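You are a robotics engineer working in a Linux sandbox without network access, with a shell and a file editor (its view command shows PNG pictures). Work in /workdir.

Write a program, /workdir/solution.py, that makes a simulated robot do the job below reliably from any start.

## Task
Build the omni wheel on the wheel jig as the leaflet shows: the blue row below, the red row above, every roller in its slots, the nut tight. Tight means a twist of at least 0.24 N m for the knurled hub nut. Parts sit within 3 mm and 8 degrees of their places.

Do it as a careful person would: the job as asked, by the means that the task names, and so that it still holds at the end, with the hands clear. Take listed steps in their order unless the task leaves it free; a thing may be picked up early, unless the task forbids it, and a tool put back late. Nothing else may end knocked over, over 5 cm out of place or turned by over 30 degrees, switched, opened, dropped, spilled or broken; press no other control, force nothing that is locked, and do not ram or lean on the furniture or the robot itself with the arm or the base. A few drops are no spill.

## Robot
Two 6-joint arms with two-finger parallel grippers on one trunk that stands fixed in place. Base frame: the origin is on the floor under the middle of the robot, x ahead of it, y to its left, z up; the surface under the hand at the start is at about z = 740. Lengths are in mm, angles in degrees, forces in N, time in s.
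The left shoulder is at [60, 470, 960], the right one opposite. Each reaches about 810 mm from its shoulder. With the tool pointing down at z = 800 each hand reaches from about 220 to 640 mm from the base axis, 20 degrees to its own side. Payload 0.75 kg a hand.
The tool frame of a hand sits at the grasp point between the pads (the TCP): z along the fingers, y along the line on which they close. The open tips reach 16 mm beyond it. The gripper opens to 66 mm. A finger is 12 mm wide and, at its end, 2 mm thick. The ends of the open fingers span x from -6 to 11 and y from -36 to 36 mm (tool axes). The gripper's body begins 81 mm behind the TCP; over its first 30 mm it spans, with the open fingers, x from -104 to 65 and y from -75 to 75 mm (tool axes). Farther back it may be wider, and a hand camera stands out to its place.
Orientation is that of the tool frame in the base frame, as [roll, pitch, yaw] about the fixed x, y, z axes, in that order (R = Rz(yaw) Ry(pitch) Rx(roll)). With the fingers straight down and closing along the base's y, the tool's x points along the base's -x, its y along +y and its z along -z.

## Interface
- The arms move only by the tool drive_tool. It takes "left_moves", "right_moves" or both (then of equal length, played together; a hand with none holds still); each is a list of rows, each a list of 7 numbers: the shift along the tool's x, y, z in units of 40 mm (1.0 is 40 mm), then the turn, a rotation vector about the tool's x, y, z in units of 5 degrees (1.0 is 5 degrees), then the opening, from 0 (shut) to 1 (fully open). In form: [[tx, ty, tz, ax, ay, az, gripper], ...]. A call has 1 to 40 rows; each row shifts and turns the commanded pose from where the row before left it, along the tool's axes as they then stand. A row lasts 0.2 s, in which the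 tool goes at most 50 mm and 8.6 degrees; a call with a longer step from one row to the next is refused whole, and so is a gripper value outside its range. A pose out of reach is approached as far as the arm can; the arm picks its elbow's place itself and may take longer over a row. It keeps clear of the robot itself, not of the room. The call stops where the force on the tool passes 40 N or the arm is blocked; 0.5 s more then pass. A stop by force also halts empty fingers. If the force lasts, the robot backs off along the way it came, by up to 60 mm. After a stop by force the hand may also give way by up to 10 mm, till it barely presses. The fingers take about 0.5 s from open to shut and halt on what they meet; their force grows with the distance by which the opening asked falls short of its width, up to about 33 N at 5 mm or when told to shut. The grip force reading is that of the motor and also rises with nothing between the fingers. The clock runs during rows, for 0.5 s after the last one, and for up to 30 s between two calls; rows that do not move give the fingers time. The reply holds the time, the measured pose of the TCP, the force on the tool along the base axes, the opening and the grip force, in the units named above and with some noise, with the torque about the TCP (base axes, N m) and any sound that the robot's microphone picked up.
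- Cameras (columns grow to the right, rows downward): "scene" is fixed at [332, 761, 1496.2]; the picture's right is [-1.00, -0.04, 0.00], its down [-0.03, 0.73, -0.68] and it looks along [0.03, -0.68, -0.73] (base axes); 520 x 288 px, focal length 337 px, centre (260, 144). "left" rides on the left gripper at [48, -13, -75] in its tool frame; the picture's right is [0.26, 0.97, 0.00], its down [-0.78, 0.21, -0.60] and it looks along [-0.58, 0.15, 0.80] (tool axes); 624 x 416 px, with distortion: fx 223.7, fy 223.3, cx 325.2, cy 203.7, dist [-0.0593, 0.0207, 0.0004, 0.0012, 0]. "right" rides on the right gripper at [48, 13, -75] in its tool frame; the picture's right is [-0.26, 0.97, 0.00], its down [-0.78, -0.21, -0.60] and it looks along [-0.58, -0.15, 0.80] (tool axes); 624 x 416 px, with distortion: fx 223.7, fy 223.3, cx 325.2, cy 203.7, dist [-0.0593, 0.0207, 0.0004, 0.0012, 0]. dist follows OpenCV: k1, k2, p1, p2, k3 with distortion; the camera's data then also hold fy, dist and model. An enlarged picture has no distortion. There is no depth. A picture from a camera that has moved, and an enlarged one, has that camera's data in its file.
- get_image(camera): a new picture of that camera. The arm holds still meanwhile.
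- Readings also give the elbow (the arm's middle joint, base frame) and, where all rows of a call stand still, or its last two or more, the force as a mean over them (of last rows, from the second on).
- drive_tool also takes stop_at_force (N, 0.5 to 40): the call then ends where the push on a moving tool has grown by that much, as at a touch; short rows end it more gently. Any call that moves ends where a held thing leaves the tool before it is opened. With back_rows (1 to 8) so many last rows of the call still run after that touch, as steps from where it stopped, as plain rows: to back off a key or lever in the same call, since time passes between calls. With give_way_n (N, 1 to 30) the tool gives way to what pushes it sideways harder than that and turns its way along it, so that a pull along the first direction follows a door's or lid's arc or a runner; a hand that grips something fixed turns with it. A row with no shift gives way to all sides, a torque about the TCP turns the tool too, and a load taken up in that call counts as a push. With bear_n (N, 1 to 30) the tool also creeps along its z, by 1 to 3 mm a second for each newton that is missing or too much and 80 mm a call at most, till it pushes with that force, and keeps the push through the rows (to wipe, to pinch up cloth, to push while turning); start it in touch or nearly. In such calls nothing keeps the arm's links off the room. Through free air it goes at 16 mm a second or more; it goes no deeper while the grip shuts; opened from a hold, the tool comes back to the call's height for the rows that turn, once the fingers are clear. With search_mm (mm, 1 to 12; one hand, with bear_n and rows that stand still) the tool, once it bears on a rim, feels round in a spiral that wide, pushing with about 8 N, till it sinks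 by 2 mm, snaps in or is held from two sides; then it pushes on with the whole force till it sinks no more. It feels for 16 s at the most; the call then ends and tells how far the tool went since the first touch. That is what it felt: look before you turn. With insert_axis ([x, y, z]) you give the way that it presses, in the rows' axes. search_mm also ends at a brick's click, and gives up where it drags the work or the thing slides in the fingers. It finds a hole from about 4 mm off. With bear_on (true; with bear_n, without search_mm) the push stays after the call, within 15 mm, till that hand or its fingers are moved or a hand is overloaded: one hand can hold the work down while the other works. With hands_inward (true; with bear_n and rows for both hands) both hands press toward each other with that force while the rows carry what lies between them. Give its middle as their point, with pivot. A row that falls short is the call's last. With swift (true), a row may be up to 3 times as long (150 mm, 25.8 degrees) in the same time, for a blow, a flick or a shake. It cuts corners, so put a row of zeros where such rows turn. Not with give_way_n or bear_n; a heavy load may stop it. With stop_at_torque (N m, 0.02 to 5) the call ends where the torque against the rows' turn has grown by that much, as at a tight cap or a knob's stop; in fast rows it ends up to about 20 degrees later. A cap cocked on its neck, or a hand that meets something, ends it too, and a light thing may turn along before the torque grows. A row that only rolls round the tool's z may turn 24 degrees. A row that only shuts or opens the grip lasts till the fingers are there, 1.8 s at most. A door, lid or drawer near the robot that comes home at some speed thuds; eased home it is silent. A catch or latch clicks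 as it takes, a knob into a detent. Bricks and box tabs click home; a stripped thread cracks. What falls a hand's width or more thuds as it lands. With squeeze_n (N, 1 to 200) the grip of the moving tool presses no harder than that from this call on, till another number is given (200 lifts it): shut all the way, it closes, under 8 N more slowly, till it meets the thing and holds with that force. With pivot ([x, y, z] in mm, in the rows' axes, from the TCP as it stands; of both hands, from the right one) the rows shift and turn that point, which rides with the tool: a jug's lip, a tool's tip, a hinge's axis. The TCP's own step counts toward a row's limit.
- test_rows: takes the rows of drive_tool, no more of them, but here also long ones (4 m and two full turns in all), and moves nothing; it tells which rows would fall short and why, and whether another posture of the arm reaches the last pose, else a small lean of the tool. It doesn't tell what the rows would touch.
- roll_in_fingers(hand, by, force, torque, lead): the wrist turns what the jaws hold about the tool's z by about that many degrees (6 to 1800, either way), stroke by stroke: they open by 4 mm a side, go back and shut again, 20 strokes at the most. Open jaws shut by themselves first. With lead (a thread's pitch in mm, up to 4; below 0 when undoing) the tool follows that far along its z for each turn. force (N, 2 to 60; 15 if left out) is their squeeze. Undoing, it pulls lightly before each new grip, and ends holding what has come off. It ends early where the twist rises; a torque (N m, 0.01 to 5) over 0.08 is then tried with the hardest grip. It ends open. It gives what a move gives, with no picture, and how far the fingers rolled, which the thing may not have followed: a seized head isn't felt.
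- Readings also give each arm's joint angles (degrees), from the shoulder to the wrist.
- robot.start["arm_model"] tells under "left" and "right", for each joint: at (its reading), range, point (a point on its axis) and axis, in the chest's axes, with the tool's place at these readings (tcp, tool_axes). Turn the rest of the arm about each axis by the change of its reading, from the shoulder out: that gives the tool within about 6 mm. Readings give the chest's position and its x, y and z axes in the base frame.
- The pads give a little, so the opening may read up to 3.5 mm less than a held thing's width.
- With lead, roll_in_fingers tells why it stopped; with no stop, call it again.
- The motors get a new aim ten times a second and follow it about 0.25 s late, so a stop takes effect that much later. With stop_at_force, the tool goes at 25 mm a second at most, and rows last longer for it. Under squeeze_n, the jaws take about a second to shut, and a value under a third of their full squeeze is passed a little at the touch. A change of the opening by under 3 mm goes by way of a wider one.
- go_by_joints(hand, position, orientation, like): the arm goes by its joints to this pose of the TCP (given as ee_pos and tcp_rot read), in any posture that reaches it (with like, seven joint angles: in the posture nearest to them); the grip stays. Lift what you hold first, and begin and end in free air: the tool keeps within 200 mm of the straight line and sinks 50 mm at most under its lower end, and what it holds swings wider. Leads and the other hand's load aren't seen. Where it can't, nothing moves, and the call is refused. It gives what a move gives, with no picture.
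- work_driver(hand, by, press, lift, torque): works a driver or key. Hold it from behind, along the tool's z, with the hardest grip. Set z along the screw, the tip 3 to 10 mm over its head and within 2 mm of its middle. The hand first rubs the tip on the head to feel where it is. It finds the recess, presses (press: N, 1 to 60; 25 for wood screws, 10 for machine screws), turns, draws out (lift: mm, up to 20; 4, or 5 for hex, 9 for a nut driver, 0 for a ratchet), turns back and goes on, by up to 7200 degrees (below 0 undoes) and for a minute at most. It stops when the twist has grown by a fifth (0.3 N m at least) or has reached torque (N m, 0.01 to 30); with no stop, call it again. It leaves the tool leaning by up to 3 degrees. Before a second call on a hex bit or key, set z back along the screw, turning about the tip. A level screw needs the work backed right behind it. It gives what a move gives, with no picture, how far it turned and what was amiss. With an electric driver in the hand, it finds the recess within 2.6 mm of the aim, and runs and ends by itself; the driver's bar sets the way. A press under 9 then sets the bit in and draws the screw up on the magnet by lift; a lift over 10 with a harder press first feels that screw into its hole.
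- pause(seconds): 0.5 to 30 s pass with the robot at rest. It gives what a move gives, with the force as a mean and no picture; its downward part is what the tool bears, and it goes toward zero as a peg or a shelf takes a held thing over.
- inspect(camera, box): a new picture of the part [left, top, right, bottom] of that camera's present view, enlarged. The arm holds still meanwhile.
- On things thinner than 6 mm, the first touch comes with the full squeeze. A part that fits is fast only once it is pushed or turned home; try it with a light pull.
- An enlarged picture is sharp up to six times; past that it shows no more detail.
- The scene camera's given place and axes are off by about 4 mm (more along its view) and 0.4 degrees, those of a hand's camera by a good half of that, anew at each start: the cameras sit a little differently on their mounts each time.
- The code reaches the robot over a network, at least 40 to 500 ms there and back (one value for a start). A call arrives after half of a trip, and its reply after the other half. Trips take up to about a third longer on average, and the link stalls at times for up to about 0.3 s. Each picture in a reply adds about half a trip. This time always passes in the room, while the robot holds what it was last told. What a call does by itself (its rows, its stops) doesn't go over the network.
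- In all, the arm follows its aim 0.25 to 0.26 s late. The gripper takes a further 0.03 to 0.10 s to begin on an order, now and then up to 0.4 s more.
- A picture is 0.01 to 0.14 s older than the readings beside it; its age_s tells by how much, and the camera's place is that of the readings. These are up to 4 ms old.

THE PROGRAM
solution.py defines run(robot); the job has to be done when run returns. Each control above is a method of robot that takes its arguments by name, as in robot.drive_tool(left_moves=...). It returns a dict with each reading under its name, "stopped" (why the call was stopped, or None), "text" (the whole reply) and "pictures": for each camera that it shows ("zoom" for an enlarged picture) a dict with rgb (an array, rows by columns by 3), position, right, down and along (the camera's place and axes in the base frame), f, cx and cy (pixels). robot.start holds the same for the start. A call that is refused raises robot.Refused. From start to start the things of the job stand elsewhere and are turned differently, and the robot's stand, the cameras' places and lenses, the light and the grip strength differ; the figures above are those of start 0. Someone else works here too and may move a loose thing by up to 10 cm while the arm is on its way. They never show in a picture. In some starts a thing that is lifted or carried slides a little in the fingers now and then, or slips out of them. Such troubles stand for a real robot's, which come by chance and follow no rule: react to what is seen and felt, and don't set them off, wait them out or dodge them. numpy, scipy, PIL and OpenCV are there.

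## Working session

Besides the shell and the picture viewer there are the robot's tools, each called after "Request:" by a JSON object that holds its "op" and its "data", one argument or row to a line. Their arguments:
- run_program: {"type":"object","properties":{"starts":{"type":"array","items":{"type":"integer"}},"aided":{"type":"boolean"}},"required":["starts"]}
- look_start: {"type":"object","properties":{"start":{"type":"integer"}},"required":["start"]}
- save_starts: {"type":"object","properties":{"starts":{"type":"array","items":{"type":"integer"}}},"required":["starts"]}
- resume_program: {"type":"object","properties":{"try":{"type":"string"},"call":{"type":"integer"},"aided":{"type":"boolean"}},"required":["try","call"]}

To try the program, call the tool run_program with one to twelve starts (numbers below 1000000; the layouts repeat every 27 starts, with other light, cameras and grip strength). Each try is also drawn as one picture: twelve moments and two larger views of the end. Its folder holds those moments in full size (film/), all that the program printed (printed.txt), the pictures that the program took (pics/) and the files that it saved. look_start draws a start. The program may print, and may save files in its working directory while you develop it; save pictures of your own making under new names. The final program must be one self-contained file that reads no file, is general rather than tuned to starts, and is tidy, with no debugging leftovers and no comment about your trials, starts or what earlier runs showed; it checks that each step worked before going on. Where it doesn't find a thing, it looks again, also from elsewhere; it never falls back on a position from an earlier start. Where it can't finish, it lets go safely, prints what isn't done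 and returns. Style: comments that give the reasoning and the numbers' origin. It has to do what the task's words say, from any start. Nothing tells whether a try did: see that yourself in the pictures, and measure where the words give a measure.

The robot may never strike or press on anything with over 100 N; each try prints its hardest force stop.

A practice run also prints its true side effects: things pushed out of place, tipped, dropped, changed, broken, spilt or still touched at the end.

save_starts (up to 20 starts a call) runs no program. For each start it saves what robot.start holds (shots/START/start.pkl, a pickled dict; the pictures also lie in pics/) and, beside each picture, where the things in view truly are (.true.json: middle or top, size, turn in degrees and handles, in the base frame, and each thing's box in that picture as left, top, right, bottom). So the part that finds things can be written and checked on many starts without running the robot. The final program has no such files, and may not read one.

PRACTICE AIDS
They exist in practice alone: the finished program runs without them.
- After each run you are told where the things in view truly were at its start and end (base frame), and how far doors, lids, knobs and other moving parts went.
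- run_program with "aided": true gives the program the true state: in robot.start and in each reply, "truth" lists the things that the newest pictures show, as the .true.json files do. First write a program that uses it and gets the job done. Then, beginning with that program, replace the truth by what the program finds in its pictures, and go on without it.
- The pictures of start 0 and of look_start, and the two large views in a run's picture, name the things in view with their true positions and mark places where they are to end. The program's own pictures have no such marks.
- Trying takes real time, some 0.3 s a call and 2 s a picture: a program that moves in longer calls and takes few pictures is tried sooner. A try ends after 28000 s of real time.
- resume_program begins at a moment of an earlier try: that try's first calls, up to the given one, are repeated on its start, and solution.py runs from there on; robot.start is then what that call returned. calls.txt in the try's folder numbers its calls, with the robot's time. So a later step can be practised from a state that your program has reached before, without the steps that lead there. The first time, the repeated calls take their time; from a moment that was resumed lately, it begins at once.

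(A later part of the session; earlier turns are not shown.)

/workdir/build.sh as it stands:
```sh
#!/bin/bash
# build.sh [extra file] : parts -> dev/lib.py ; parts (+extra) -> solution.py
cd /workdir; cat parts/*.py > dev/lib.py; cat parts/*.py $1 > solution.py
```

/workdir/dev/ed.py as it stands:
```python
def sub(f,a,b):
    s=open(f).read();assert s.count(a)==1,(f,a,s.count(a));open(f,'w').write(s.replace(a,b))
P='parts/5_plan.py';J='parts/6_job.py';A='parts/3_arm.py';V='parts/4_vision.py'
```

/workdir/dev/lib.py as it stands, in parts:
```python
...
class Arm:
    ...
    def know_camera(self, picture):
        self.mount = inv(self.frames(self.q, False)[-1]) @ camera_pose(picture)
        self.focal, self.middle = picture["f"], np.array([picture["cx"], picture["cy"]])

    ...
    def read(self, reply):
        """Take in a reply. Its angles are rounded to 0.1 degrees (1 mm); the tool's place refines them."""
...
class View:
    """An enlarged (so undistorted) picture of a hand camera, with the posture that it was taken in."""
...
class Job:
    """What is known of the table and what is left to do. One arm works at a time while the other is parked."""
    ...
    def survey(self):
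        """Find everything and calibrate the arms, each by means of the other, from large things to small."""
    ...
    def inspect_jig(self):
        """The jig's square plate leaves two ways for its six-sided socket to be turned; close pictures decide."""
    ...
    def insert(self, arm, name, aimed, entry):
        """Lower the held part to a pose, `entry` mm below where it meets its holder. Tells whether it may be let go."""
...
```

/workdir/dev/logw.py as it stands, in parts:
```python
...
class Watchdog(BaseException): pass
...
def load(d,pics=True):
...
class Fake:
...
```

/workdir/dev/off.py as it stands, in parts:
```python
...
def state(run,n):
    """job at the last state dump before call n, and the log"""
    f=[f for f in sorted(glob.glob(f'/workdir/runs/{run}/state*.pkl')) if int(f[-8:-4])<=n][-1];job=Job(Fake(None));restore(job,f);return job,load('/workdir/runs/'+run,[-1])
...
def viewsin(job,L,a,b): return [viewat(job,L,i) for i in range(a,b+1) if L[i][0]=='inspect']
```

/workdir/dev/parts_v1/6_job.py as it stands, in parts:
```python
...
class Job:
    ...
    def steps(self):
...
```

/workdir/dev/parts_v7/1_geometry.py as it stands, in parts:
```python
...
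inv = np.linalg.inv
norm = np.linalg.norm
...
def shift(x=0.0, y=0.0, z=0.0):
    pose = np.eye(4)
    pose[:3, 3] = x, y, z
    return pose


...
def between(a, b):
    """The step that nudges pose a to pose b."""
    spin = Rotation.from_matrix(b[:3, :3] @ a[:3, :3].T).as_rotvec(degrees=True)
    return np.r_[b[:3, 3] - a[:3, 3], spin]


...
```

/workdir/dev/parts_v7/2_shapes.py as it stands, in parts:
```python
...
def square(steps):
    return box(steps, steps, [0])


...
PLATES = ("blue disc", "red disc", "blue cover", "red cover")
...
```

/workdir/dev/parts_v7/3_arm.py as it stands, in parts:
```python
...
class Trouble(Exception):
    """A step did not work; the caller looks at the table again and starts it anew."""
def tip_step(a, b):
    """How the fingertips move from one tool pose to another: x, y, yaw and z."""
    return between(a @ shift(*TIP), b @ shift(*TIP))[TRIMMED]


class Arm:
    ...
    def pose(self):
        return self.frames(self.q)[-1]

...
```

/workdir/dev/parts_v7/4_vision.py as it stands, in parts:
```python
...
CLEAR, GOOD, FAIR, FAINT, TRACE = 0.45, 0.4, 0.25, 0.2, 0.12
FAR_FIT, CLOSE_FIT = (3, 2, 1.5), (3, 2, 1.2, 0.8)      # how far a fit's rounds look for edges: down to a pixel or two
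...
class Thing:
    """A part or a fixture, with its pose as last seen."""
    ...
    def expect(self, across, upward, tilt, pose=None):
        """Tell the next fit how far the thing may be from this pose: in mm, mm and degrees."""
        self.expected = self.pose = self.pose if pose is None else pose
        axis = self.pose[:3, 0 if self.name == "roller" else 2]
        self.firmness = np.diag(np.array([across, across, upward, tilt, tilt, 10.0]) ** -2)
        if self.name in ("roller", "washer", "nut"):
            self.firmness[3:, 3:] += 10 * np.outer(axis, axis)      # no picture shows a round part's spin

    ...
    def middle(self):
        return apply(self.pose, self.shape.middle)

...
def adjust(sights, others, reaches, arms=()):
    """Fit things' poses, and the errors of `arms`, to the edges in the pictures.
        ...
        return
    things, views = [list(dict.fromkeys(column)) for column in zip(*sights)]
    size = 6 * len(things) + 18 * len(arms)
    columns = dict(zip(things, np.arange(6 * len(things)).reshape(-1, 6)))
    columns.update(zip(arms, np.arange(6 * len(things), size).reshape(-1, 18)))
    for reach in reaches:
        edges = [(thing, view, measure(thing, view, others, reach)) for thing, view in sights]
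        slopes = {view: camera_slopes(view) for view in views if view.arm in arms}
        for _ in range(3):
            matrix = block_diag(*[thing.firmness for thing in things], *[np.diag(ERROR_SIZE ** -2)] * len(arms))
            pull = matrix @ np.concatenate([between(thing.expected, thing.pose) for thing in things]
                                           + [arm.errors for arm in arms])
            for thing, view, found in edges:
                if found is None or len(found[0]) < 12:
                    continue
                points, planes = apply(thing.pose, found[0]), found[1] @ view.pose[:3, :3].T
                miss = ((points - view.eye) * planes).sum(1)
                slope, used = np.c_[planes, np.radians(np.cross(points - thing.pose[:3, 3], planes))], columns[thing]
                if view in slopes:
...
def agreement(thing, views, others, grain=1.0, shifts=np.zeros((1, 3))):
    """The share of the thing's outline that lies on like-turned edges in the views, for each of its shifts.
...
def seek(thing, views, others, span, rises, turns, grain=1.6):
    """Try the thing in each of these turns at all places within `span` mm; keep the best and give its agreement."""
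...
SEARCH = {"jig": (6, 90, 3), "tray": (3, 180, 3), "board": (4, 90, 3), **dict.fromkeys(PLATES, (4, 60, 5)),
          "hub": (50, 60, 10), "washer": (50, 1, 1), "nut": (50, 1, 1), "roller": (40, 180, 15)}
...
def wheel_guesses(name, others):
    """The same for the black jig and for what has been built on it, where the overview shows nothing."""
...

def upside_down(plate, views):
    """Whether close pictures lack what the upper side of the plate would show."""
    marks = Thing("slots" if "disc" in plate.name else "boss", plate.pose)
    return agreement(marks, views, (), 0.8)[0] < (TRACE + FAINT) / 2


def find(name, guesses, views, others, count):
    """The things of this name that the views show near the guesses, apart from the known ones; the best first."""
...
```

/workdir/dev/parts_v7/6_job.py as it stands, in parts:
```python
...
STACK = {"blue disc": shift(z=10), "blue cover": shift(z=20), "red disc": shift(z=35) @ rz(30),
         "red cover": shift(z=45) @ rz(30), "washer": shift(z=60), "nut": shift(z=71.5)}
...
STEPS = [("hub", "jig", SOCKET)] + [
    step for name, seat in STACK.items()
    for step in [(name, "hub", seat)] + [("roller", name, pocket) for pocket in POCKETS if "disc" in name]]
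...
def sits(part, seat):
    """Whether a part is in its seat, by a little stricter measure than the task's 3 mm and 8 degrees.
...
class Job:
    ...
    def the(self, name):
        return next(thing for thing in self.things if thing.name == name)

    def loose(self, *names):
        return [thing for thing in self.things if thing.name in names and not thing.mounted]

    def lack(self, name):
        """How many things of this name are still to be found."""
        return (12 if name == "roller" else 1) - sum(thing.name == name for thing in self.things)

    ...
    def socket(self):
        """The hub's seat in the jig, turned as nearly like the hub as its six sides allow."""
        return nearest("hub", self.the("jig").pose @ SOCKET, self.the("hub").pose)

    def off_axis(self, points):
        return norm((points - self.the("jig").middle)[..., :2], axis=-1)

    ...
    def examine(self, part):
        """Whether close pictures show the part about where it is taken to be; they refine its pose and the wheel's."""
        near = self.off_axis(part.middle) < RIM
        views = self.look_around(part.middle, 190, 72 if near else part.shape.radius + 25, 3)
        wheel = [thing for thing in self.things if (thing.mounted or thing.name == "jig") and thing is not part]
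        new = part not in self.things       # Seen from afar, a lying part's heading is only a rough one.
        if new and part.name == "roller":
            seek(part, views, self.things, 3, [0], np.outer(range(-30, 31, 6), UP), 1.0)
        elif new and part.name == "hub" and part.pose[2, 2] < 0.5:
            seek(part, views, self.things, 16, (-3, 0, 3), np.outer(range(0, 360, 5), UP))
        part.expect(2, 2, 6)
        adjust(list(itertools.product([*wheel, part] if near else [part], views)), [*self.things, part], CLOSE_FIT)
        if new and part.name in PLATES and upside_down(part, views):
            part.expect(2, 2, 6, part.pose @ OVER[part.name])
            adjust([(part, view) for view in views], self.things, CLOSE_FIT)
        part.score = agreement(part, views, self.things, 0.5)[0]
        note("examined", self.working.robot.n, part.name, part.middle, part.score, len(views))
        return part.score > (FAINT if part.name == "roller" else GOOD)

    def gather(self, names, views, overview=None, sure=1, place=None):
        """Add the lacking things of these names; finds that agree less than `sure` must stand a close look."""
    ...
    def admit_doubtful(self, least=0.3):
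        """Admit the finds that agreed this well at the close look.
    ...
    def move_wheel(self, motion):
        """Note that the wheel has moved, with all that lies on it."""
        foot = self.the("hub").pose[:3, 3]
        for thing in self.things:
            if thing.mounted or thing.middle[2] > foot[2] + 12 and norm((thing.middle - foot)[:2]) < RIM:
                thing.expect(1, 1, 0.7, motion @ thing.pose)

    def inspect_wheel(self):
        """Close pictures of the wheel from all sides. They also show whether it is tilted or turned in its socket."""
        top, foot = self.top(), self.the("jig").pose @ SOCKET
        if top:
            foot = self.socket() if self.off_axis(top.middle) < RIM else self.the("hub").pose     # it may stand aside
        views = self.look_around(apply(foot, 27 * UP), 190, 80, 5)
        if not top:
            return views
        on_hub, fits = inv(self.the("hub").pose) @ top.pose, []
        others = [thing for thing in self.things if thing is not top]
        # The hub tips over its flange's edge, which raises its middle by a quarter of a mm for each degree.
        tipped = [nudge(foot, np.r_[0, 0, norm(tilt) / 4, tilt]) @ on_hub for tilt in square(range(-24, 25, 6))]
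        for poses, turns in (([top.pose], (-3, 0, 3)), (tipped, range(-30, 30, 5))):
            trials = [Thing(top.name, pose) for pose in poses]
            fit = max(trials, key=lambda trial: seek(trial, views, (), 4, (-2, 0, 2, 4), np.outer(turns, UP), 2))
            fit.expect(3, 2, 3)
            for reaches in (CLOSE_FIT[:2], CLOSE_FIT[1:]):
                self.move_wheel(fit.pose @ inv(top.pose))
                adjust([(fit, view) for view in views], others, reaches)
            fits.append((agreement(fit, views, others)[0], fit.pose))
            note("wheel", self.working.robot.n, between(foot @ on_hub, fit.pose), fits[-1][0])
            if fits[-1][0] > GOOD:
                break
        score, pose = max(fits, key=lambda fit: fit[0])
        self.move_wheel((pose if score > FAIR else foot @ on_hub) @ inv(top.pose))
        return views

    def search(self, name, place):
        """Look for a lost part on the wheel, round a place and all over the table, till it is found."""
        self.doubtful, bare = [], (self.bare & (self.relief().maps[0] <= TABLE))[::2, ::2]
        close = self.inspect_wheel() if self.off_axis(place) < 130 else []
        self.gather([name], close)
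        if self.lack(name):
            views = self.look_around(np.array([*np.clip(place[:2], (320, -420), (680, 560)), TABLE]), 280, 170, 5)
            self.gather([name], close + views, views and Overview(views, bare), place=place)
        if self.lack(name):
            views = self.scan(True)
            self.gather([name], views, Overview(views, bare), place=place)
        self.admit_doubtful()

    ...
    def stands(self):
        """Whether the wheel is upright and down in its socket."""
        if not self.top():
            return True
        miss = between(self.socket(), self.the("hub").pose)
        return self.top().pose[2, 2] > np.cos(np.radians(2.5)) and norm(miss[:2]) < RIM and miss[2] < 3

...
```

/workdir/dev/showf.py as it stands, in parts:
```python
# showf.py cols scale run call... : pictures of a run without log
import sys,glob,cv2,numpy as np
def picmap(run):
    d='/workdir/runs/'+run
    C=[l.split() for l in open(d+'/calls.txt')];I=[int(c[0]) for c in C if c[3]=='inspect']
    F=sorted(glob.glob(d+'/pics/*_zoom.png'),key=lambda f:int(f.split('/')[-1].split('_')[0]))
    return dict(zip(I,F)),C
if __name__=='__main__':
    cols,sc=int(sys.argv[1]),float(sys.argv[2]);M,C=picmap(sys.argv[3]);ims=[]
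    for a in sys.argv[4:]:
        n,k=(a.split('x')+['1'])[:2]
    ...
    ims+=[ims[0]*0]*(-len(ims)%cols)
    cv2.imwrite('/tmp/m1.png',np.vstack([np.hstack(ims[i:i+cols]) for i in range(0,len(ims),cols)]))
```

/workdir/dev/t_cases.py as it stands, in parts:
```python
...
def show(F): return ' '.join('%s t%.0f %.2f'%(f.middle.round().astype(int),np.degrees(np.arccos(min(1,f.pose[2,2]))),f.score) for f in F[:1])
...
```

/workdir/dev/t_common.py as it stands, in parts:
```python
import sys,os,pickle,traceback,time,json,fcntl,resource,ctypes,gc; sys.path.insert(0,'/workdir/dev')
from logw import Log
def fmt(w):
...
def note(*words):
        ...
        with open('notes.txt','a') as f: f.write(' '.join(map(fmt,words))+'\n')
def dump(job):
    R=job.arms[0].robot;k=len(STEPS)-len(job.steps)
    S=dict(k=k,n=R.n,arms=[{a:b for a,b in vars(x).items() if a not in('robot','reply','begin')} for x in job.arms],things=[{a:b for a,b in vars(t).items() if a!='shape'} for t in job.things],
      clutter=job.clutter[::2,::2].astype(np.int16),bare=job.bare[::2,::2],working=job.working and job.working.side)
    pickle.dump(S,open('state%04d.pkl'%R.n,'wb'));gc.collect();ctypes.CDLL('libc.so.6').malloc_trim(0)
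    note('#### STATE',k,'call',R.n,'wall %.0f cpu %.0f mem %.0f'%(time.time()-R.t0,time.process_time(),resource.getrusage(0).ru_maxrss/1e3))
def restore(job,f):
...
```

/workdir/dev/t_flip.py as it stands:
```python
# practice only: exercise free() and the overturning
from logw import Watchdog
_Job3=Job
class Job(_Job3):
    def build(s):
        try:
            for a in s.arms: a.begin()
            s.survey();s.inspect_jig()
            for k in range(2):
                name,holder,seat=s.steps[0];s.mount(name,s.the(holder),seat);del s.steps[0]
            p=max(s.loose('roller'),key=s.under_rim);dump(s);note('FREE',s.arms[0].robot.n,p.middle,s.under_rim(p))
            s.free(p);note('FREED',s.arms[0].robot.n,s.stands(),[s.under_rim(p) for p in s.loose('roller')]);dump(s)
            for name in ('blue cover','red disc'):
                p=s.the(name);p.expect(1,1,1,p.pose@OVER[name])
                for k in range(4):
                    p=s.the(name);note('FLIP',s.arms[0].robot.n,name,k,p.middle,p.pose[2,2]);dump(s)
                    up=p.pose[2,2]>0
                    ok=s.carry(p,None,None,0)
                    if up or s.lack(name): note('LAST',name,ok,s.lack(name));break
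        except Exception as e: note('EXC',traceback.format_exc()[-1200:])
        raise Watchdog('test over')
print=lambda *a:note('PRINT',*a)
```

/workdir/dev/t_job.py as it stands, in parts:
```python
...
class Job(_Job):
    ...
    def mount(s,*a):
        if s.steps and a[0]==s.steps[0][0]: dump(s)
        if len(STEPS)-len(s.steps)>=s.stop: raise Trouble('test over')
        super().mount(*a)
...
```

```bash
cd /workdir && export OMP_NUM_THREADS=1 && cat parts/*.py > dev/lib.py && cat > dev/offf.py <<'E'
# offline access to runs of the final build (no log)
from off import *
from showf import picmap
def fjob(run,start):
    S=pickle.load(open(f'/workdir/shots/{start}/start.pkl','rb'));R=Fake(S);R.n=0;R.t0=0;job=Job(R)
    for a in job.arms: a.read(S);a.know_camera(S['pictures'][a.side]);a.width=66
    M,C=picmap(run)
    def view(i,side=None,width=66):
        p=json.load(open(M[i][:-3]+'json'));p['rgb']=cv2.imread(M[i])[...,::-1].copy();a=job.arms[side];a.width=width;v=View(a,p);v.n=i;return v
    job.working=job.arms[0]
    return job,M,view
E
cat > /tmp/f35.py <<'E'
import sys;sys.path.insert(0,'/workdir/dev')
from offf import *
job,M,view=fjob('032_start35',35)
V=[view(i,1 if i<57 else 0) for i in M if i<=106]
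job.scan=lambda s:V;job.examine=lambda p:False
job.survey()
job.look_around=lambda *a:[view(i,0) for i in (123,126,130)]
job.inspect_jig()
os.chdir('/workdir/runs/032_start35');dump(job)
E
timeout 300 python3 /tmp/f35.py | tail -8
```

```text
found roller [474.1 141.9 750.8] 0.53
found roller [476.3 -180.9 760.8] 0.53
found roller [684.6 -172.3 751.5] 0.51
found roller [392.5 131.7 750.2] 0.50
found roller [611.5 64.1 761.2] 0.49
found roller [591.9 -271.9 750.9] 0.36
socket [25.4 76.8] 89.43 [-0.5 0.2 0.1 -0.1 0.2 -0.2]
#### STATE 0 call 0 wall 1798011887 cpu 57 mem 319
```

```bash
cd /workdir && export OMP_NUM_THREADS=1 && cat > /tmp/g35.py <<'E'
import sys;sys.path.insert(0,'/workdir/dev')
from offf import *
job,M,view=fjob('032_start35',35)
restore(job,'/workdir/runs/032_start35/state0000.pkl')
def build_to(job,n):
    for name,holder,seat in STEPS[:n]:
        p=min(job.loose(name),key=lambda t:job.off_axis(t.middle));p.mounted=True;p.expect(1,1,.7,job.the(holder).pose@seat)
build_to(job,8)
def use(first,n=5):
    V=[view(i,0) for i in [i for i in M if i>=first][:n]];job.look_around=lambda *a:V;return V
use(556);job.inspect_wheel();print(job.stands())
c=job.the('blue cover');c.pose=job.the('hub').pose@STACK['blue cover']
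use(613,3);print(job.examine(c),sits(c,job.the('hub').pose@STACK['blue cover']),between(job.socket(),job.the('hub').pose))
job.things.remove(c)
for first in (628,774,822,871):
    V=use(first);job.inspect_wheel();print(first,job.stands(),between(job.socket(),job.the('hub').pose))
    print([(t.score,t.middle) for t in find('blue cover',list(wheel_guesses('blue cover',job.things)),V,job.things,1)])
E
timeout 300 python3 /tmp/g35.py
```

```text
wheel 0 [-0.5 -0.1 0.7 0.2 -0.6 -3.7] 0.63
True
examined 0 blue cover [569.0 92.3 799.8] 0.70 3
   sits blue cover [-0.4 0.7 4.1] 3.40
True False [-0.07  0.21  0.74  0.04 -0.39 -3.32]
wheel 0 [1.1 0.3 9.6 -1.0 -3.4 -2.3] 0.69
628 False [ 1.7   0.12  9.66 -1.   -3.41 -2.28]
[]
wheel 0 [0.4 0.6 5.9 -0.1 -0.1 -2.2] 0.62
774 False [ 0.39  0.58  5.86 -0.05 -0.1  -2.2 ]
[]
wheel 0 [0.0 0.4 6.0 0.2 0.1 -3.1] 0.64
822 False [ 0.06  0.42  6.03  0.17  0.05 -3.08]
[]
wheel 0 [2.1 -1.9 10.8 -0.4 -1.5 2.3] 0.13
wheel 0 [2.4 -1.6 9.9 -11.5 -6.6 11.5] 0.67
871 False [  3.68  -3.52  10.05 -11.49  -6.61  11.47]
[]
```

```bash
cd /workdir && rm -f /tmp/m1.png; python3 - <<'E'
import sys;sys.path.insert(0,'dev')
from showf import *
M,C=picmap('032_start35');print([i for i in M if 540<i<625])
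ims=[]
for i in [i for i in M if 550<i<570][:3]+[613,616,620]:
    im=cv2.imread(M[i])[40:376,144:480];im=cv2.resize(im,None,fx=1.55,fy=1.55,interpolation=cv2.INTER_CUBIC);im=(255*(im/255.)**.7).astype(np.uint8);cv2.putText(im,str(i),(4,18),0,.6,(0,255,0),2);ims.append(im)
cv2.imwrite('/tmp/m1.png',np.vstack([np.hstack(ims[i:i+3]) for i in (0,3)]))
E
```

```text
[545, 548, 552, 556, 559, 563, 566, 569, 572, 574, 582, 586, 613, 616, 620]
```

View /tmp/m1.png

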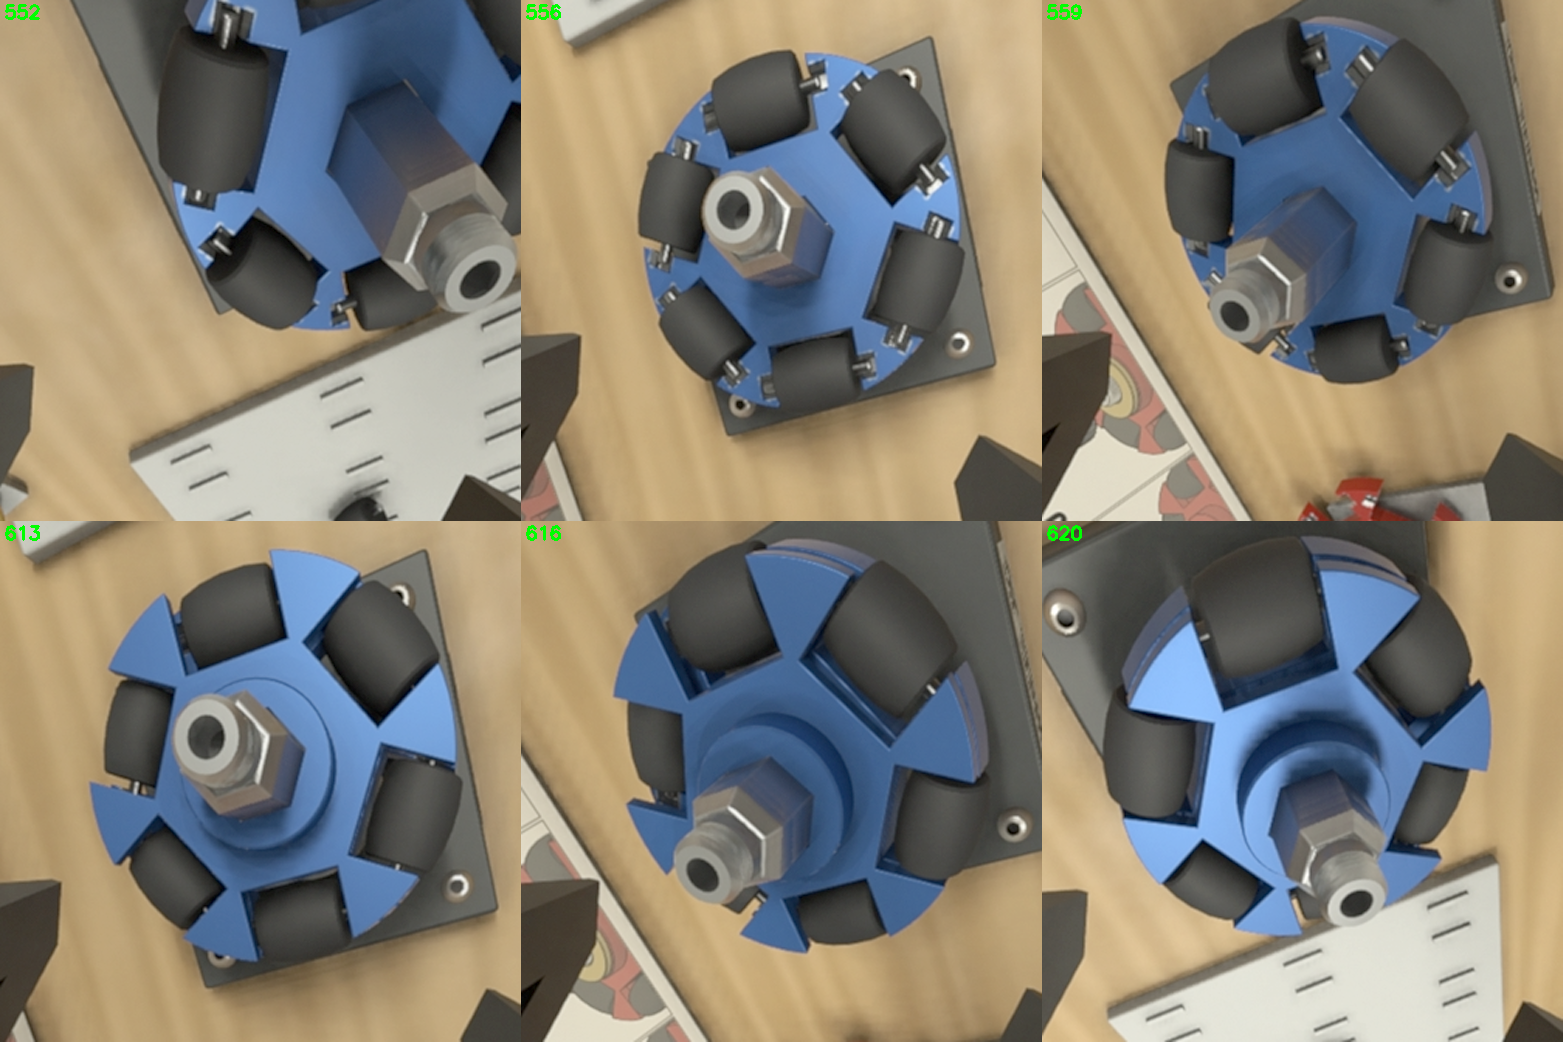

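```bash
cd /workdir && export OMP_NUM_THREADS=1 && cat > /tmp/h35.py <<'E'
exec(open('/tmp/g35.py').read().split("use(556)")[0])
def hubfit(job,V):
    top=job.top();hub=job.the('hub');cover=Thing(top.name.replace('disc','cover'),top.pose@shift(z=5.2))
    b,s=[agreement(Thing(n,p),V,(),0.8)[0] for n,p in(('boss',cover.pose),('slots',top.pose))]
    fit=Thing('hub',hub.pose);others=[cover,top]
    sc=seek(fit,V,others,4,range(-13,2),square((-3,0,3)),1.0);fit.expect(3,2,3)
    adjust([(fit,v) for v in V],others,CLOSE_FIT[1:])
    print('  boss %.2f slots %.2f'%(b,s),'hub %.2f %.2f'%(sc,agreement(fit,V,others)[0]),between(job.socket(),fit.pose))
V=use(556);job.inspect_wheel();hubfit(job,V)
job.things.remove(job.the('blue cover'))
for first in (628,774,822,871):
    V=use(first);job.inspect_wheel();hubfit(job,V)
E
time timeout 300 python3 /tmp/h35.py
```

```text
wheel 0 [-0.5 -0.1 0.7 0.2 -0.6 -3.7] 0.63
  boss 0.08 slots 0.47 hub 0.54 0.57 [-0.72  0.29  0.3   0.36  0.1  -2.35]
wheel 0 [0.9 -0.3 9.6 -0.8 -3.6 -1.7] 0.70
  boss 0.37 slots -0.08 hub 0.45 0.53 [ 0.19  1.02  0.42  0.9  -0.34 -2.64]
wheel 0 [0.2 -0.0 5.8 0.1 -0.4 -1.7] 0.63
  boss 0.29 slots -0.08 hub 0.51 0.55 [ 0.05  0.48  0.33  0.44 -0.11 -2.72]
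wheel 0 [-0.1 -0.2 6.0 0.4 -0.2 -2.5] 0.65
  boss 0.30 slots -0.07 hub 0.49 0.52 [ 0.11 -0.31  0.65 -0.03 -0.4  -1.42]
wheel 0 [2.0 -2.5 11.0 -0.4 -2.1 2.3] 0.13
wheel 0 [2.2 -2.2 9.8 -11.4 -6.7 12.0] 0.67
  boss 0.28 slots -0.06 hub 0.58 0.62 [  4.98  -4.8    4.86 -11.3   -7.12  12.55]
real	0m5.555s
user	0m5.457s
sys	0m0.062s
```

```bash
cd /workdir && python3 - <<'E'
import glob,re,collections
C=collections.defaultdict(list)
for f in sorted(glob.glob('runs/0[23]*/notes.txt')):
    name=None;cur=None
    for l in open(f):
        if l.startswith('== plan'): name=' '.join(l.split('[')[0].split()[3:]) if ' True ' in l else None
        elif l.startswith('== level'): name='level'
        elif l.startswith('down') and name and name not in('roller','nut','washer'): cur=[f[5:-10],l.strip()];C[name].append(cur)
        elif l.startswith('wiggled') and cur: cur.append(l.strip()[8:])
for n,v in C.items():
    print(n,collections.Counter(len(c)-2 for c in v))
    for c in v:
        if len(c)>2: print('   ',' | '.join(c))
E
```

```text
hub Counter({0: 39, 1: 7, 2: 1})
    024_start6 | down [1.4 2.2 -0.1 5.6] [0.6 -0.3] 4.33 | [0.7 0.9 -0.7 0.2] [0.0 0.5] 1.93
    024_start7 | down [0.1 -0.5 -0.0 2.9] [-0.3 -0.5] 4.39 | [0.8 -2.1 -0.3 -0.7] [0.0 -0.7] 1.79
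    027_start19 | down [0.9 -0.2 0.1 4.2] [-0.5 0.1] 4.70 | [0.5 -0.7 -0.9 -0.7] [-0.2 0.3] 1.89
    027_start28 | down [1.8 -1.8 -0.3 6.5] [-0.3 -1.0] 4.07 | [1.0 -1.8 -0.6 6.3] [-0.0 -0.9] 3.54 | [-0.5 0.2 -0.4 0.7] [0.5 -0.4] 1.56
    029_start0 | down [1.2 -1.0 -0.2 4.7] [-0.9 -0.2] 4.60 | [0.9 -1.0 -0.7 0.1] [-0.6 -0.1] 2.42
    029_start15 | down [0.1 -0.7 -0.1 3.0] [0.1 -0.9] 4.23 | [0.4 -0.6 -0.9 -0.8] [0.1 -0.7] 1.95
    030_start3 | down [1.1 -1.9 0.1 6.0] [0.1 -0.5] 4.95 | [-1.1 0.8 -0.6 -0.5] [1.6 0.2] 2.79
    031_start8 | down [1.9 -1.9 -0.1 4.8] [-0.9 -0.9] 4.22 | [0.7 -1.1 -0.8 -0.2] [-0.4 -0.6] 2.12
blue disc Counter({0: 44})
blue cover Counter({0: 25, 1: 5, 2: 1, 3: 1})
    024_start10 | down [0.8 -0.9 0.4 7.0] [-0.4 -0.2] 4.99 | [0.5 -1.1 -1.1 6.5] [-0.3 -0.2] 4.25
    024_start11 | down [1.6 -2.1 0.4 5.6] [-0.5 -0.0] 5.47 | [0.6 -1.6 -0.6 2.5] [-0.2 -0.1] 4.30
    027_start29 | down [1.3 -0.6 0.2 5.5] [-0.3 -0.1] 5.37 | [-0.2 -0.1 -1.2 -1.0] [-0.3 0.0] 2.88
    027_start40 | down [1.0 -1.7 0.0 6.0] [-0.9 0.3] 6.08 | [1.0 -2.0 -1.1 3.4] [-0.3 -0.0] 4.21 | [0.5 -1.4 -1.2 -0.6] [0.0 0.2] 2.38
    030_start5 | down [1.5 -2.1 0.1 5.4] [-0.4 -0.5] 4.03 | [0.1 -0.4 -0.4 -1.1] [0.5 -0.2] 2.26
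    030_start7 | down [1.3 -1.4 -0.4 6.3] [0.1 -0.8] 4.71 | [1.5 -1.4 -0.5 -0.2] [0.4 -0.4] 1.06
    030_start8 | down [0.3 -1.5 0.1 6.5] [0.2 -0.3] 5.17 | [0.3 -2.6 -0.7 5.9] [0.6 -0.9] 4.55 | [-0.1 -2.1 -1.1 3.5] [1.3 -1.2] 4.05 | [-0.7 -1.9 -1.4 -0.1] [1.7 -1.3] 3.10
red disc Counter({0: 32})
red cover Counter({0: 19, 1: 11, 2: 1})
    024_start15 | down [1.0 -0.6 0.1 6.4] [-0.7 -0.5] 4.20 | [1.5 0.5 -0.6 0.2] [-0.3 -0.2] 1.21
    024_start6 | down [1.0 -1.6 0.0 4.6] [-0.6 0.3] 4.49 | [0.6 -0.8 -1.0 3.2] [0.3 -0.0] 3.68
    024_start6 | down [1.1 -0.6 0.3 4.0] [-0.7 0.1] 4.08 | [0.8 -0.2 -1.1 -0.3] [0.1 -0.2] 2.14
    027_start19 | down [1.4 -0.2 -0.1 6.3] [-0.8 -0.7] 4.49 | [1.3 -0.4 -0.4 0.9] [-0.7 -0.3] 1.54
    027_start37 | down [1.0 -1.5 0.5 6.7] [-0.6 -0.5] 4.15 | [0.4 -0.5 -1.1 0.8] [-0.1 -0.2] 1.56
    027_start38 | down [1.6 -2.0 0.0 6.8] [-0.9 -0.3] 4.37 | [0.6 -0.4 -0.8 0.3] [-0.0 -0.0] 1.82
    027_start40 | down [2.4 -1.2 0.0 6.9] [-1.3 -0.2] 5.28 | [1.5 -1.0 -1.2 6.1] [-0.8 0.1] 3.82 | [0.5 -0.1 -1.4 -0.2] [-0.4 0.3] 1.96
    030_start14 | down [1.4 -1.3 -0.1 5.5] [-0.8 0.1] 5.72 | [0.4 -0.9 -1.0 -1.2] [-0.4 0.4] 2.16
    030_start15 | down [1.5 -0.5 -0.3 4.0] [-1.1 -1.0] 4.20 | [0.5 -0.4 -0.3 -0.8] [-1.0 -0.5] 2.05
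    030_start16 | down [1.3 -1.7 0.5 4.0] [-0.3 -0.2] 4.60 | [0.4 -1.5 -1.4 -2.4] [0.1 0.1] 1.56
    030_start5 | down [1.6 -0.4 -0.2 3.7] [-0.5 0.1] 4.71 | [0.4 -0.4 -0.9 -1.0] [-0.1 0.3] 3.20
    030_start7 | down [0.9 -0.2 -0.4 2.9] [0.1 -0.7] 4.38 | [0.8 -0.5 -0.3 -0.8] [0.2 -0.2] 1.52
level Counter({0: 7, 3: 2, 2: 1})
    031_start17 | down [2.2 -1.1 0.2 6.3] [-0.6 -0.4] 4.22 | [0.9 -0.1 -0.7 4.7] [0.1 -0.0] 3.14 | [0.2 0.0 -1.1 3.6] [0.1 -0.0] 3.18 | [-0.0 0.2 -1.0 3.1] [0.2 0.0] 3.16
    031_start7 | down [1.9 -2.1 0.2 6.2] [-0.7 -0.5] 4.38 | [-0.1 -2.6 -0.7 5.2] [0.0 -0.3] 3.89 | [-0.0 -1.8 -0.4 4.8] [0.5 -0.3] 3.35 | [-1.4 -1.1 -0.7 4.0] [1.1 -0.1] 3.08
    031_start8 | down [1.9 -0.9 0.2 4.6] [-0.3 -0.3] 4.27 | [0.2 -0.3 -0.9 3.1] [0.2 -0.1] 4.07 | [-0.4 -0.6 -0.9 1.8] [0.4 0.0] 3.52
```

```bash
cd /workdir && export OMP_NUM_THREADS=1 && python3 - <<'E'
exec(open('/workdir/dev/ed.py').read())
sub(J,'''        for _ in range(3):
            if keyed and 2 < tip_step(tool, arm.pose)[3] < 10:
                for spin in (5, 0, -5, 0):''','''        for angle in (5, 5, 6, 7, 8, 8):       # hub and cover together have some 5 degrees of play
            if keyed and 2 < tip_step(tool, arm.pose)[3] < 10:
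                for spin in (angle, 0, -angle, 0):''')
sub(J,'''        self.move_wheel((pose if score > FAIR else foot @ on_hub) @ inv(top.pose))
        return views
''','''        self.move_wheel((pose if score > FAIR else foot @ on_hub) @ inv(top.pose))
        if "disc" in top.name and not shows_face(top, views):
            self.sight_hub(views, [top, Thing("blue cover", top.pose @ shift(z=5))])
        return views

    def sight_hub(self, views, plates):
        """Place the wheel by its hub's end: an unseated cover has the disc's outline, and may have been taken for it."""
        fit = Thing("hub", self.the("hub").pose)
        seek(fit, views, plates, 0, range(-13, 2), square(range(-4, 5)), 1.0)
        fit.expect(0.5, 2, 2)
        adjust([(fit, view) for view in views], plates, CLOSE_FIT[1:])
        note("hub", between(self.socket(), fit.pose), agreement(fit, views, plates)[0])
        if agreement(fit, views, plates)[0] > FAIR:
            self.move_wheel(fit.pose @ inv(self.the("hub").pose))
''')
sub(J,'''        if new and part.name in PLATES and upside_down(part, views):''','''        if new and part.name in PLATES and not shows_face(part, views):     # it lies upside down''')
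sub(V,'''def upside_down(plate, views):
    """Whether close pictures lack what the upper side of the plate would show."""''','''def shows_face(plate, views):
    """Whether close pictures show the marks of a plate's upper side."""''')
sub(V,'''0.8)[0] < (TRACE + FAINT) / 2''','''0.8)[0] > (TRACE + FAINT) / 2''')
E
./build.sh "dev/t_common.py dev/t_job.py"; timeout 300 python3 /tmp/g35.py
```

```text
wheel 0 [-0.5 -0.1 0.7 0.2 -0.6 -3.7] 0.63
True
examined 0 blue cover [569.0 92.3 799.8] 0.70 3
   sits blue cover [-0.4 0.7 4.1] 3.40
True False [-0.07  0.21  0.74  0.04 -0.39 -3.32]
wheel 0 [1.1 0.3 9.6 -1.0 -3.4 -2.3] 0.69
hub [1.4 0.1 1.0 -0.1 -1.5 -2.5] 0.52
628 True [ 1.39  0.14  0.99 -0.06 -1.45 -2.47]
[(np.float64(0.6255081415776063), array([569.1 ,  92.52, 800.08]))]
wheel 0 [0.4 0.6 5.8 -0.1 -0.0 -2.2] 0.62
hub [0.3 0.5 0.8 0.3 -0.4 -2.7] 0.58
774 True [ 0.31  0.53  0.81  0.29 -0.38 -2.68]
[(np.float64(0.6312786242478475), array([569.2 ,  92.44, 796.05]))]
wheel 0 [0.1 0.4 6.0 0.2 0.1 -3.1] 0.64
hub [0.1 0.3 1.0 0.4 -0.4 -1.2] 0.55
822 True [ 0.08  0.33  0.98  0.38 -0.39 -1.25]
[(np.float64(0.6360162201175383), array([568.87,  92.25, 796.33]))]
wheel 0 [2.9 -2.3 6.3 -0.4 -1.4 -3.6] 0.10
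wheel 0 [2.4 -1.6 9.9 -11.5 -6.6 11.5] 0.67
hub [3.9 -3.7 4.7 -10.2 -6.1 12.6] 0.59
871 False [  3.89  -3.71   4.68 -10.24  -6.09  12.6 ]
[(np.float64(0.6231618429661838), array([569.6 ,  92.59, 799.84]))]
```

```bash
cd /workdir && export OMP_NUM_THREADS=1 && cat > dev/t_hubfit.py <<'E'
import sys;sys.path.insert(0,'/workdir/dev')
from off import *
lib.note=lambda *a:None
for run in sys.argv[1:]:
    out=[]
    for l in open(f'/workdir/runs/{run}/notes.txt'):
        w=l.split()
        if l.startswith('wheel ') or l.startswith('examined') and 'cover' in l:
            n=int(w[1]);job,L=state(run,n);job.arms[0].robot.n=n
            if not job.top() or 'disc' not in job.top().name: continue
            V=viewsin(job,L,n-22,n)[-(5 if w[0]=='wheel' else 3):];job.look_around=lambda *a:V
            top=job.top()
            if w[0]=='wheel':
                job.inspect_wheel();out.append('%s%.0f'%(top.name[0],100*agreement(Thing('slots',top.pose),V,(),.8)[0]))
            else:
                name=' '.join(w[2:4]);pos=np.array(l.split('[')[1].split(']')[0].split(),float)
                if job.off_axis(pos)>10: continue
                if not job.lack(name): job.things.remove(job.the(name))
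                job.inspect_wheel();F=find(name,list(wheel_guesses(name,job.things)),V,job.things,1)
                out.append('| %s %s %s %s |'%(name[0],fmt(between(job.socket(),job.the('hub').pose)),job.stands(),F and '%.2f %.1f'%(F[0].score,norm(F[0].middle-pos))))
    print(run,' '.join(out),flush=True)
E
(timeout 560 python3 dev/t_hubfit.py 027_start18 027_start19 027_start27 027_start28 027_start29 027_start31 027_start33 027_start37 > /tmp/a.txt 2>&1 &); timeout 560 python3 dev/t_hubfit.py 027_start38 027_start39 027_start40 027_start44 030_start0 030_start5 030_start7 030_start9 ; sleep 8; cat /tmp/a.txt
```

```text
027_start38 b47 r48
027_start39 b43 r45
027_start40 b45 r49
027_start44 b47 r51
030_start0 b45 b44 b44 r48
030_start5 b46 b49 r46 r51
030_start7 b48 b49 b49 r52
030_start9 b46 b42 r49 r50 r49
027_start18 b42 r45
027_start19 b40 r44
027_start27 b41 r46
027_start28 b44 r49
027_start29 b43 b45 r46 r48
027_start31 b37 b38 r46
027_start33 b36 r43
027_start37 b43 r49
```

```bash
cd /workdir && export OMP_NUM_THREADS=1 && grep -h "examined.*cover" runs/027_start38/notes.txt runs/030_start5/notes.txt | head; sed -i "s/            n=int(w\[1\]);job,L=state(run,n);/            n=int(w[1]);job,L=state(run,n-1);/" dev/t_hubfit.py; (timeout 560 python3 dev/t_hubfit.py 027_start18 027_start19 027_start27 027_start28 027_start29 027_start31 027_start33 027_start37 > /tmp/a.txt 2>&1 &); timeout 560 python3 dev/t_hubfit.py 027_start38 027_start39 027_start40 027_start44 030_start0 030_start5 030_start7 030_start9 ; sleep 8; cat /tmp/a.txt
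```

```text
examined 638 blue cover [512.1 46.0 796.1] 0.65 3
examined 1093 red cover [511.8 46.5 821.1] 0.69 3
examined 888 blue cover [506.5 -49.9 796.1] 0.63 3
examined 1449 red cover [506.3 -50.5 821.3] 0.71 3
027_start38 b47 | b [0.7 -0.0 0.8 -0.1 -0.3 0.8] True 0.61 0.0 | r47 | r [0.7 0.1 0.1 -0.4 -0.3 -5.8] True 0.62 0.0 |
027_start39 b43 | b [-0.6 0.2 0.1 -0.1 0.0 -2.7] True 0.64 0.0 | r45 | r [-1.1 0.9 0.6 0.1 -0.0 -1.3] True 0.64 0.1 |
027_start40 b45 | b [0.2 0.6 -0.2 -0.0 -0.6 1.9] True 0.62 0.1 | r49 | r [-0.6 0.0 0.0 -0.5 -0.2 -1.7] True 0.70 0.1 |
027_start44 b47 | b [0.4 0.8 0.3 0.1 -0.6 -3.4] True 0.64 0.0 | r51 | r [0.1 0.4 0.4 -0.1 -0.5 -1.9] True 0.68 0.0 |
030_start0 b45 b44 b44 | b [-0.3 0.6 0.0 -0.1 -0.3 -0.1] True 0.64 0.1 | r48 | r [-0.9 0.7 0.4 0.2 0.0 1.7] True 0.66 0.1 |
030_start5 b46 b49 | b [-0.5 -0.3 0.1 0.4 -0.1 1.5] True 0.65 0.0 | r46 r51 | r [-0.8 -0.8 0.9 0.3 -0.1 -1.8] True 0.65 0.1 |
030_start7 b48 b49 b49 | b [-0.1 -0.3 1.1 0.0 -0.4 2.3] True 0.64 0.1 | r52 | r [-0.0 0.4 0.9 -0.2 -0.2 -1.6] True 0.67 0.1 |
030_start9 b46 b42 | b [0.7 0.9 0.3 0.0 -0.6 1.2] True 0.66 0.1 | r49 r50 r49 | r [-0.4 1.0 0.3 -0.1 -0.6 -1.4] True 0.66 0.1 |
027_start18 b42 | b [0.3 -0.3 0.9 -0.2 -0.3 -2.7] True 0.65 0.2 | r45 | r [-0.0 -0.8 0.7 -0.8 -0.2 -0.7] True 0.66 0.1 |
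027_start19 b40 | b [0.3 -0.1 1.1 -0.1 -0.5 -1.5] True 0.63 0.0 | r44 | r [0.3 -0.5 0.7 -0.3 -0.5 0.6] True 0.69 0.1 |
027_start27 b41 | b [-0.3 -0.5 0.8 -0.4 -0.1 -2.3] True 0.61 0.1 | r46 | r [-0.6 0.7 0.1 0.1 -0.6 1.4] True 0.66 0.0 |
027_start28 b44 | b [-0.1 -0.6 0.8 0.1 0.1 -0.2] True 0.64 0.1 | r49 | r [-0.7 0.3 0.7 0.1 0.1 -3.8] True 0.70 0.1 |
027_start29 b43 b45 | b [0.6 -0.5 0.4 -0.4 -0.2 -2.2] True 0.60 0.0 | r46 r48 | r [-0.6 1.0 0.6 0.5 -0.1 -0.9] True 0.68 0.0 |
027_start31 b37 b38 | b [0.1 -0.1 0.7 0.4 -0.4 0.5] True 0.60 0.0 | r46 | r [0.6 -0.9 0.6 -0.5 -0.5 -0.2] True 0.68 0.1 |
027_start33 b36 | b [0.3 -0.1 0.8 0.3 -0.4 2.9] True 0.59 0.1 | r43 | r [-0.3 -1.1 0.6 0.0 -0.3 5.3] True 0.69 0.1 |
027_start37 b43 | b [-0.1 -0.0 0.4 0.2 -0.1 -1.8] True 0.63 0.2 | r49 | r [0.3 0.4 0.1 0.2 -0.6 -8.5] True 0.63 0.1 |
```

```bash
cd /workdir && export OMP_NUM_THREADS=1 && cat > dev/t_refind.py <<'E'
import sys;sys.path.insert(0,'/workdir/dev')
from off import *
lib.note=lambda *a:None
for run in sys.argv[1:]:
    out=[]
    for l in open(f'/workdir/runs/{run}/notes.txt'):
        w=l.split()
        if l.startswith('examined') and 'cover' not in l and 'roller' not in l:
            n=int(w[1])
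            try: job,L=state(run,n-1)
            except IndexError: continue
            job.arms[0].robot.n=n
            V=viewsin(job,L,n-22,n)[-3:];job.look_around=lambda *a:V
            name=' '.join(l.split('[')[0].split()[2:]);pos=np.array(l.split('[')[1].split(']')[0].split(),float)
            if job.off_axis(pos)>10: continue
            if not job.lack(name): job.things.remove(job.the(name))
            job.doubtful=[];job.inspect_wheel();st=job.stands();job.gather([name],V);job.admit_doubtful()
            out.append('%s %s %s'%(name[0],'' if st else 'ASKEW '+fmt(between(job.socket(),job.the('hub').pose)),'LOST' if job.lack(name) else '%.2f %.1f%s'%(job.the(name).score,norm(job.the(name).middle-pos),' FLIP'*int(job.the(name).pose[2,2]<0))))
    print(run,' | '.join(out),flush=True)
E
(timeout 560 python3 dev/t_refind.py 027_start18 027_start19 027_start27 027_start28 027_start29 027_start31 027_start33 027_start37 > /tmp/a.txt 2>&1 &); timeout 560 python3 dev/t_refind.py 027_start38 027_start39 027_start40 027_start44 030_start0 030_start5 030_start7 030_start9 ; sleep 8; cat /tmp/a.txt
```

```text
027_start38 h  0.58 0.0 | b  0.68 0.0 | r  0.67 0.0 | w  0.88 0.5 | n  0.71 0.0 | n  0.73 0.1
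027_start39 h  0.59 0.1 | b  0.60 0.0 | r  0.61 0.0 | w  0.87 0.1 | n  0.77 0.2 | n  0.76 0.2
027_start40 h  0.62 0.1 | b  0.63 0.0 | r  0.67 0.0 | w  0.84 0.1 | n  0.71 0.0 | n  0.68 0.0
027_start44 h  0.56 0.1 | b  0.66 0.1 | r  0.67 0.0 | w  0.84 0.2 | n  0.71 0.0 | n  0.72 0.3
030_start0 h  0.57 0.1 | b  0.61 0.1 | r  0.67 0.0 | w  0.83 0.0 | n  0.77 0.0 | n  0.74 0.5
030_start5 h  0.58 0.1 | b  0.66 0.1 | r  0.66 0.1 | w  0.81 0.1 | n  0.65 0.0 | n  0.62 0.4
030_start7 h  0.63 0.1 | b  0.67 0.1 | r  0.67 0.1 | w  0.85 0.1 | n  0.73 0.1 | n  0.75 0.0
030_start9 h  0.61 0.1 | b  0.63 0.1 | r  0.63 0.1 | w  0.84 0.1 | n  0.77 0.0 | n  0.76 0.1
027_start18 h  0.56 0.0 | b  0.64 0.1 | r  0.68 0.0 | w  0.88 0.1 | n  0.75 0.4 | n  0.77 0.2
027_start19 h  0.64 0.1 | b  0.63 0.0 | r  0.65 0.1 | w  0.89 0.0 | n  0.77 0.1 | n  0.74 0.1
027_start27 h  0.63 0.1 | b  0.61 0.0 | r  0.62 0.0 | w  0.86 0.1 | n  0.72 0.1 | n  0.70 0.2
027_start28 h  0.58 0.1 | b  0.59 0.0 | r  0.63 0.0 | w  0.88 0.1 | n  0.79 0.2 | n  0.73 1.2
027_start29 h  0.56 0.0 | b  0.66 0.1 | r  0.67 0.0 | w  0.85 0.2 | n  0.79 0.1 | n  0.76 0.5
027_start31 h  0.54 0.0 | b  0.59 0.1 | r  0.61 0.0 | w  0.83 0.1 | n  0.65 0.6 | n  0.65 0.3
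027_start33 h  0.53 0.0 | b  0.59 0.1 | r  0.65 0.1 | w  0.74 0.9 | n  0.64 0.8 | n  0.70 0.5
027_start37 h  0.55 0.1 | b  0.62 0.0 | r  0.67 0.0 | w  0.86 0.1 | n  0.71 0.2 | n  0.74 0.0
```

```bash
cd /workdir && export OMP_NUM_THREADS=1 && cat > /tmp/s35.py <<'E'
import sys;sys.path.insert(0,'/workdir/dev')
from offf import *
job,M,view=fjob('032_start35',35)
restore(job,'/workdir/runs/032_start35/state0000.pkl')
left=np.array([(586,-268),(560,-174),(470,-178),(678,-168),(341,-211),(528,-94)])
print([job.lack(n) for n in SEARCH])
while job.lack('roller'): job.things.append(Thing('roller',shift(600,120,761)))
for name,holder,seat in STEPS[:8]:
    p=max(job.loose(name),key=lambda t:norm(left-t.middle[:2],axis=1).min());p.mounted=True;p.expect(1,1,.7,job.the(holder).pose@seat)
print([t.middle for t in job.loose('roller')])
V=[view(i,0) for i in [i for i in M if i>=556][:5]];job.look_around=lambda *a:V;job.inspect_wheel()
del job.steps[:8];job.arms[0].robot.n=620;os.chdir('/workdir/runs/032_start35');dump(job)
json.dump({"state":"/workdir/runs/032_start35/state0620.pkl","code":"s.things.remove(s.the('blue cover'));s.search('blue cover',s.the('hub').middle);s.stop=10"},open('/workdir/dev/cfg.json','w'))
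E
python3 /tmp/s35.py; python3 - <<'E'
p='/workdir/dev/t_job.py';t=open(p).read()
t=t.replace("raise Trouble('test over')","raise Watchdog('test over')").replace("def dump(job):","from logw import Watchdog\ndef dump(job):",1) if 'Watchdog' not in t else t
open(p,'w').write(t)
E
grep -n "Watchdog" dev/t_job.py dev/t_common.py
```

```text
[0, 0, 0, 0, 0, 0, 0, 0, 0, 0, 0]
[array([534.91, -97.44, 759.22]), array([ 566.38, -178.02,  758.99]), array([ 346.42, -212.68,  750.72]), array([ 476.42, -181.06,  760.18]), array([ 684.89, -172.59,  751.22]), array([ 591.97, -271.9 ,  750.94])]
wheel 0 [-0.5 -0.1 0.7 0.2 -0.6 -3.7] 0.63
#### STATE 8 call 620 wall 1798012193 cpu 1 mem 116
dev/t_job.py:12:        if len(STEPS)-len(s.steps)>=s.stop: raise Watchdog('test over')
```

```bash
cd /workdir && sed -i 's/^from logw import Log$/from logw import Log,Watchdog/' dev/t_common.py && ./build.sh "dev/t_common.py dev/t_job.py" && python3 -m py_compile solution.py
```

```text
(no output)
```

Request:
{"op": "resume_program", "data": {
  "try": "032_start35",
  "call": 620,
  "aided": true
}}

```text
start 35: the program ran to its end; ended at 1510 s after 177 calls; force stops 0; side effects: none; picture: runs/034_start35/film.png
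truly, at the start (base frame, mm): hexagon hub middle [464.0, 41.0, 776.0], turned 164.0 degrees; blue slotted disc middle [483.0, 244.0, 758.0], turned -76.0 degrees; blue cover disc middle [407.0, 382.0, 754.0], turned 65.0 degrees; rubber roller middle [602.0, 67.0, 761.0], turned 14.0 degrees; rubber roller middle [586.0, -268.0, 751.0], turned -58.0 degrees; rubber roller middle [560.0, -174.0, 759.0], turned -106.0 degrees; rubber roller middle [383.0, 132.0, 751.0], turned 28.0 degrees; rubber roller middle [601.0, 121.0, 761.0], turned -165.0 degrees; rubber roller middle [470.0, -178.0, 761.0], turned 173.0 degrees; red slotted disc middle [608.0, 258.0, 758.0], turned -65.0 degrees; red cover disc middle [639.0, 423.0, 754.0], turned 111.0 degrees; rubber roller middle [414.0, -87.0, 751.0], turned -174.0 degrees; rubber roller middle [678.0, -168.0, 751.0], turned -128.0 degrees; rubber roller middle [464.0, 143.0, 751.0], turned -137.0 degrees; rubber roller middle [341.0, -211.0, 751.0], turned -180.0 degrees; rubber roller middle [470.0, -21.0, 759.0], turned 90.0 degrees
truly, at the end (base frame, mm): hexagon hub middle [560.0, 95.0, 804.0], turned 89.0 degrees; blue slotted disc middle [560.0, 95.0, 783.0], turned 148.0 degrees; blue cover disc middle [560.0, 95.0, 795.0], turned 29.0 degrees; rubber roller middle [593.0, 74.0, 785.0], turned 148.0 degrees; rubber roller middle [560.0, -174.0, 759.0], turned -106.0 degrees; rubber roller middle [562.0, 134.0, 785.0], turned -92.0 degrees; rubber roller middle [560.0, 56.0, 785.0], turned 88.0 degrees; rubber roller middle [470.0, -178.0, 761.0], turned 173.0 degrees; red slotted disc middle [560.0, 95.0, 808.0], turned -63.0 degrees; red cover disc middle [639.0, 423.0, 754.0], turned 111.0 degrees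; rubber roller middle [526.0, 76.0, 785.0], turned 28.0 degrees; rubber roller middle [678.0, -168.0, 751.0], turned -128.0 degrees; rubber roller middle [595.0, 113.0, 785.0], turned 28.0 degrees; rubber roller middle [341.0, -211.0, 751.0], turned -180.0 degrees; rubber roller middle [527.0, 116.0, 785.0], turned -32.0 degrees; rubber roller middle [528.0, -94.0, 759.0], turned -21.0 degrees
Watchdog('test over')
```

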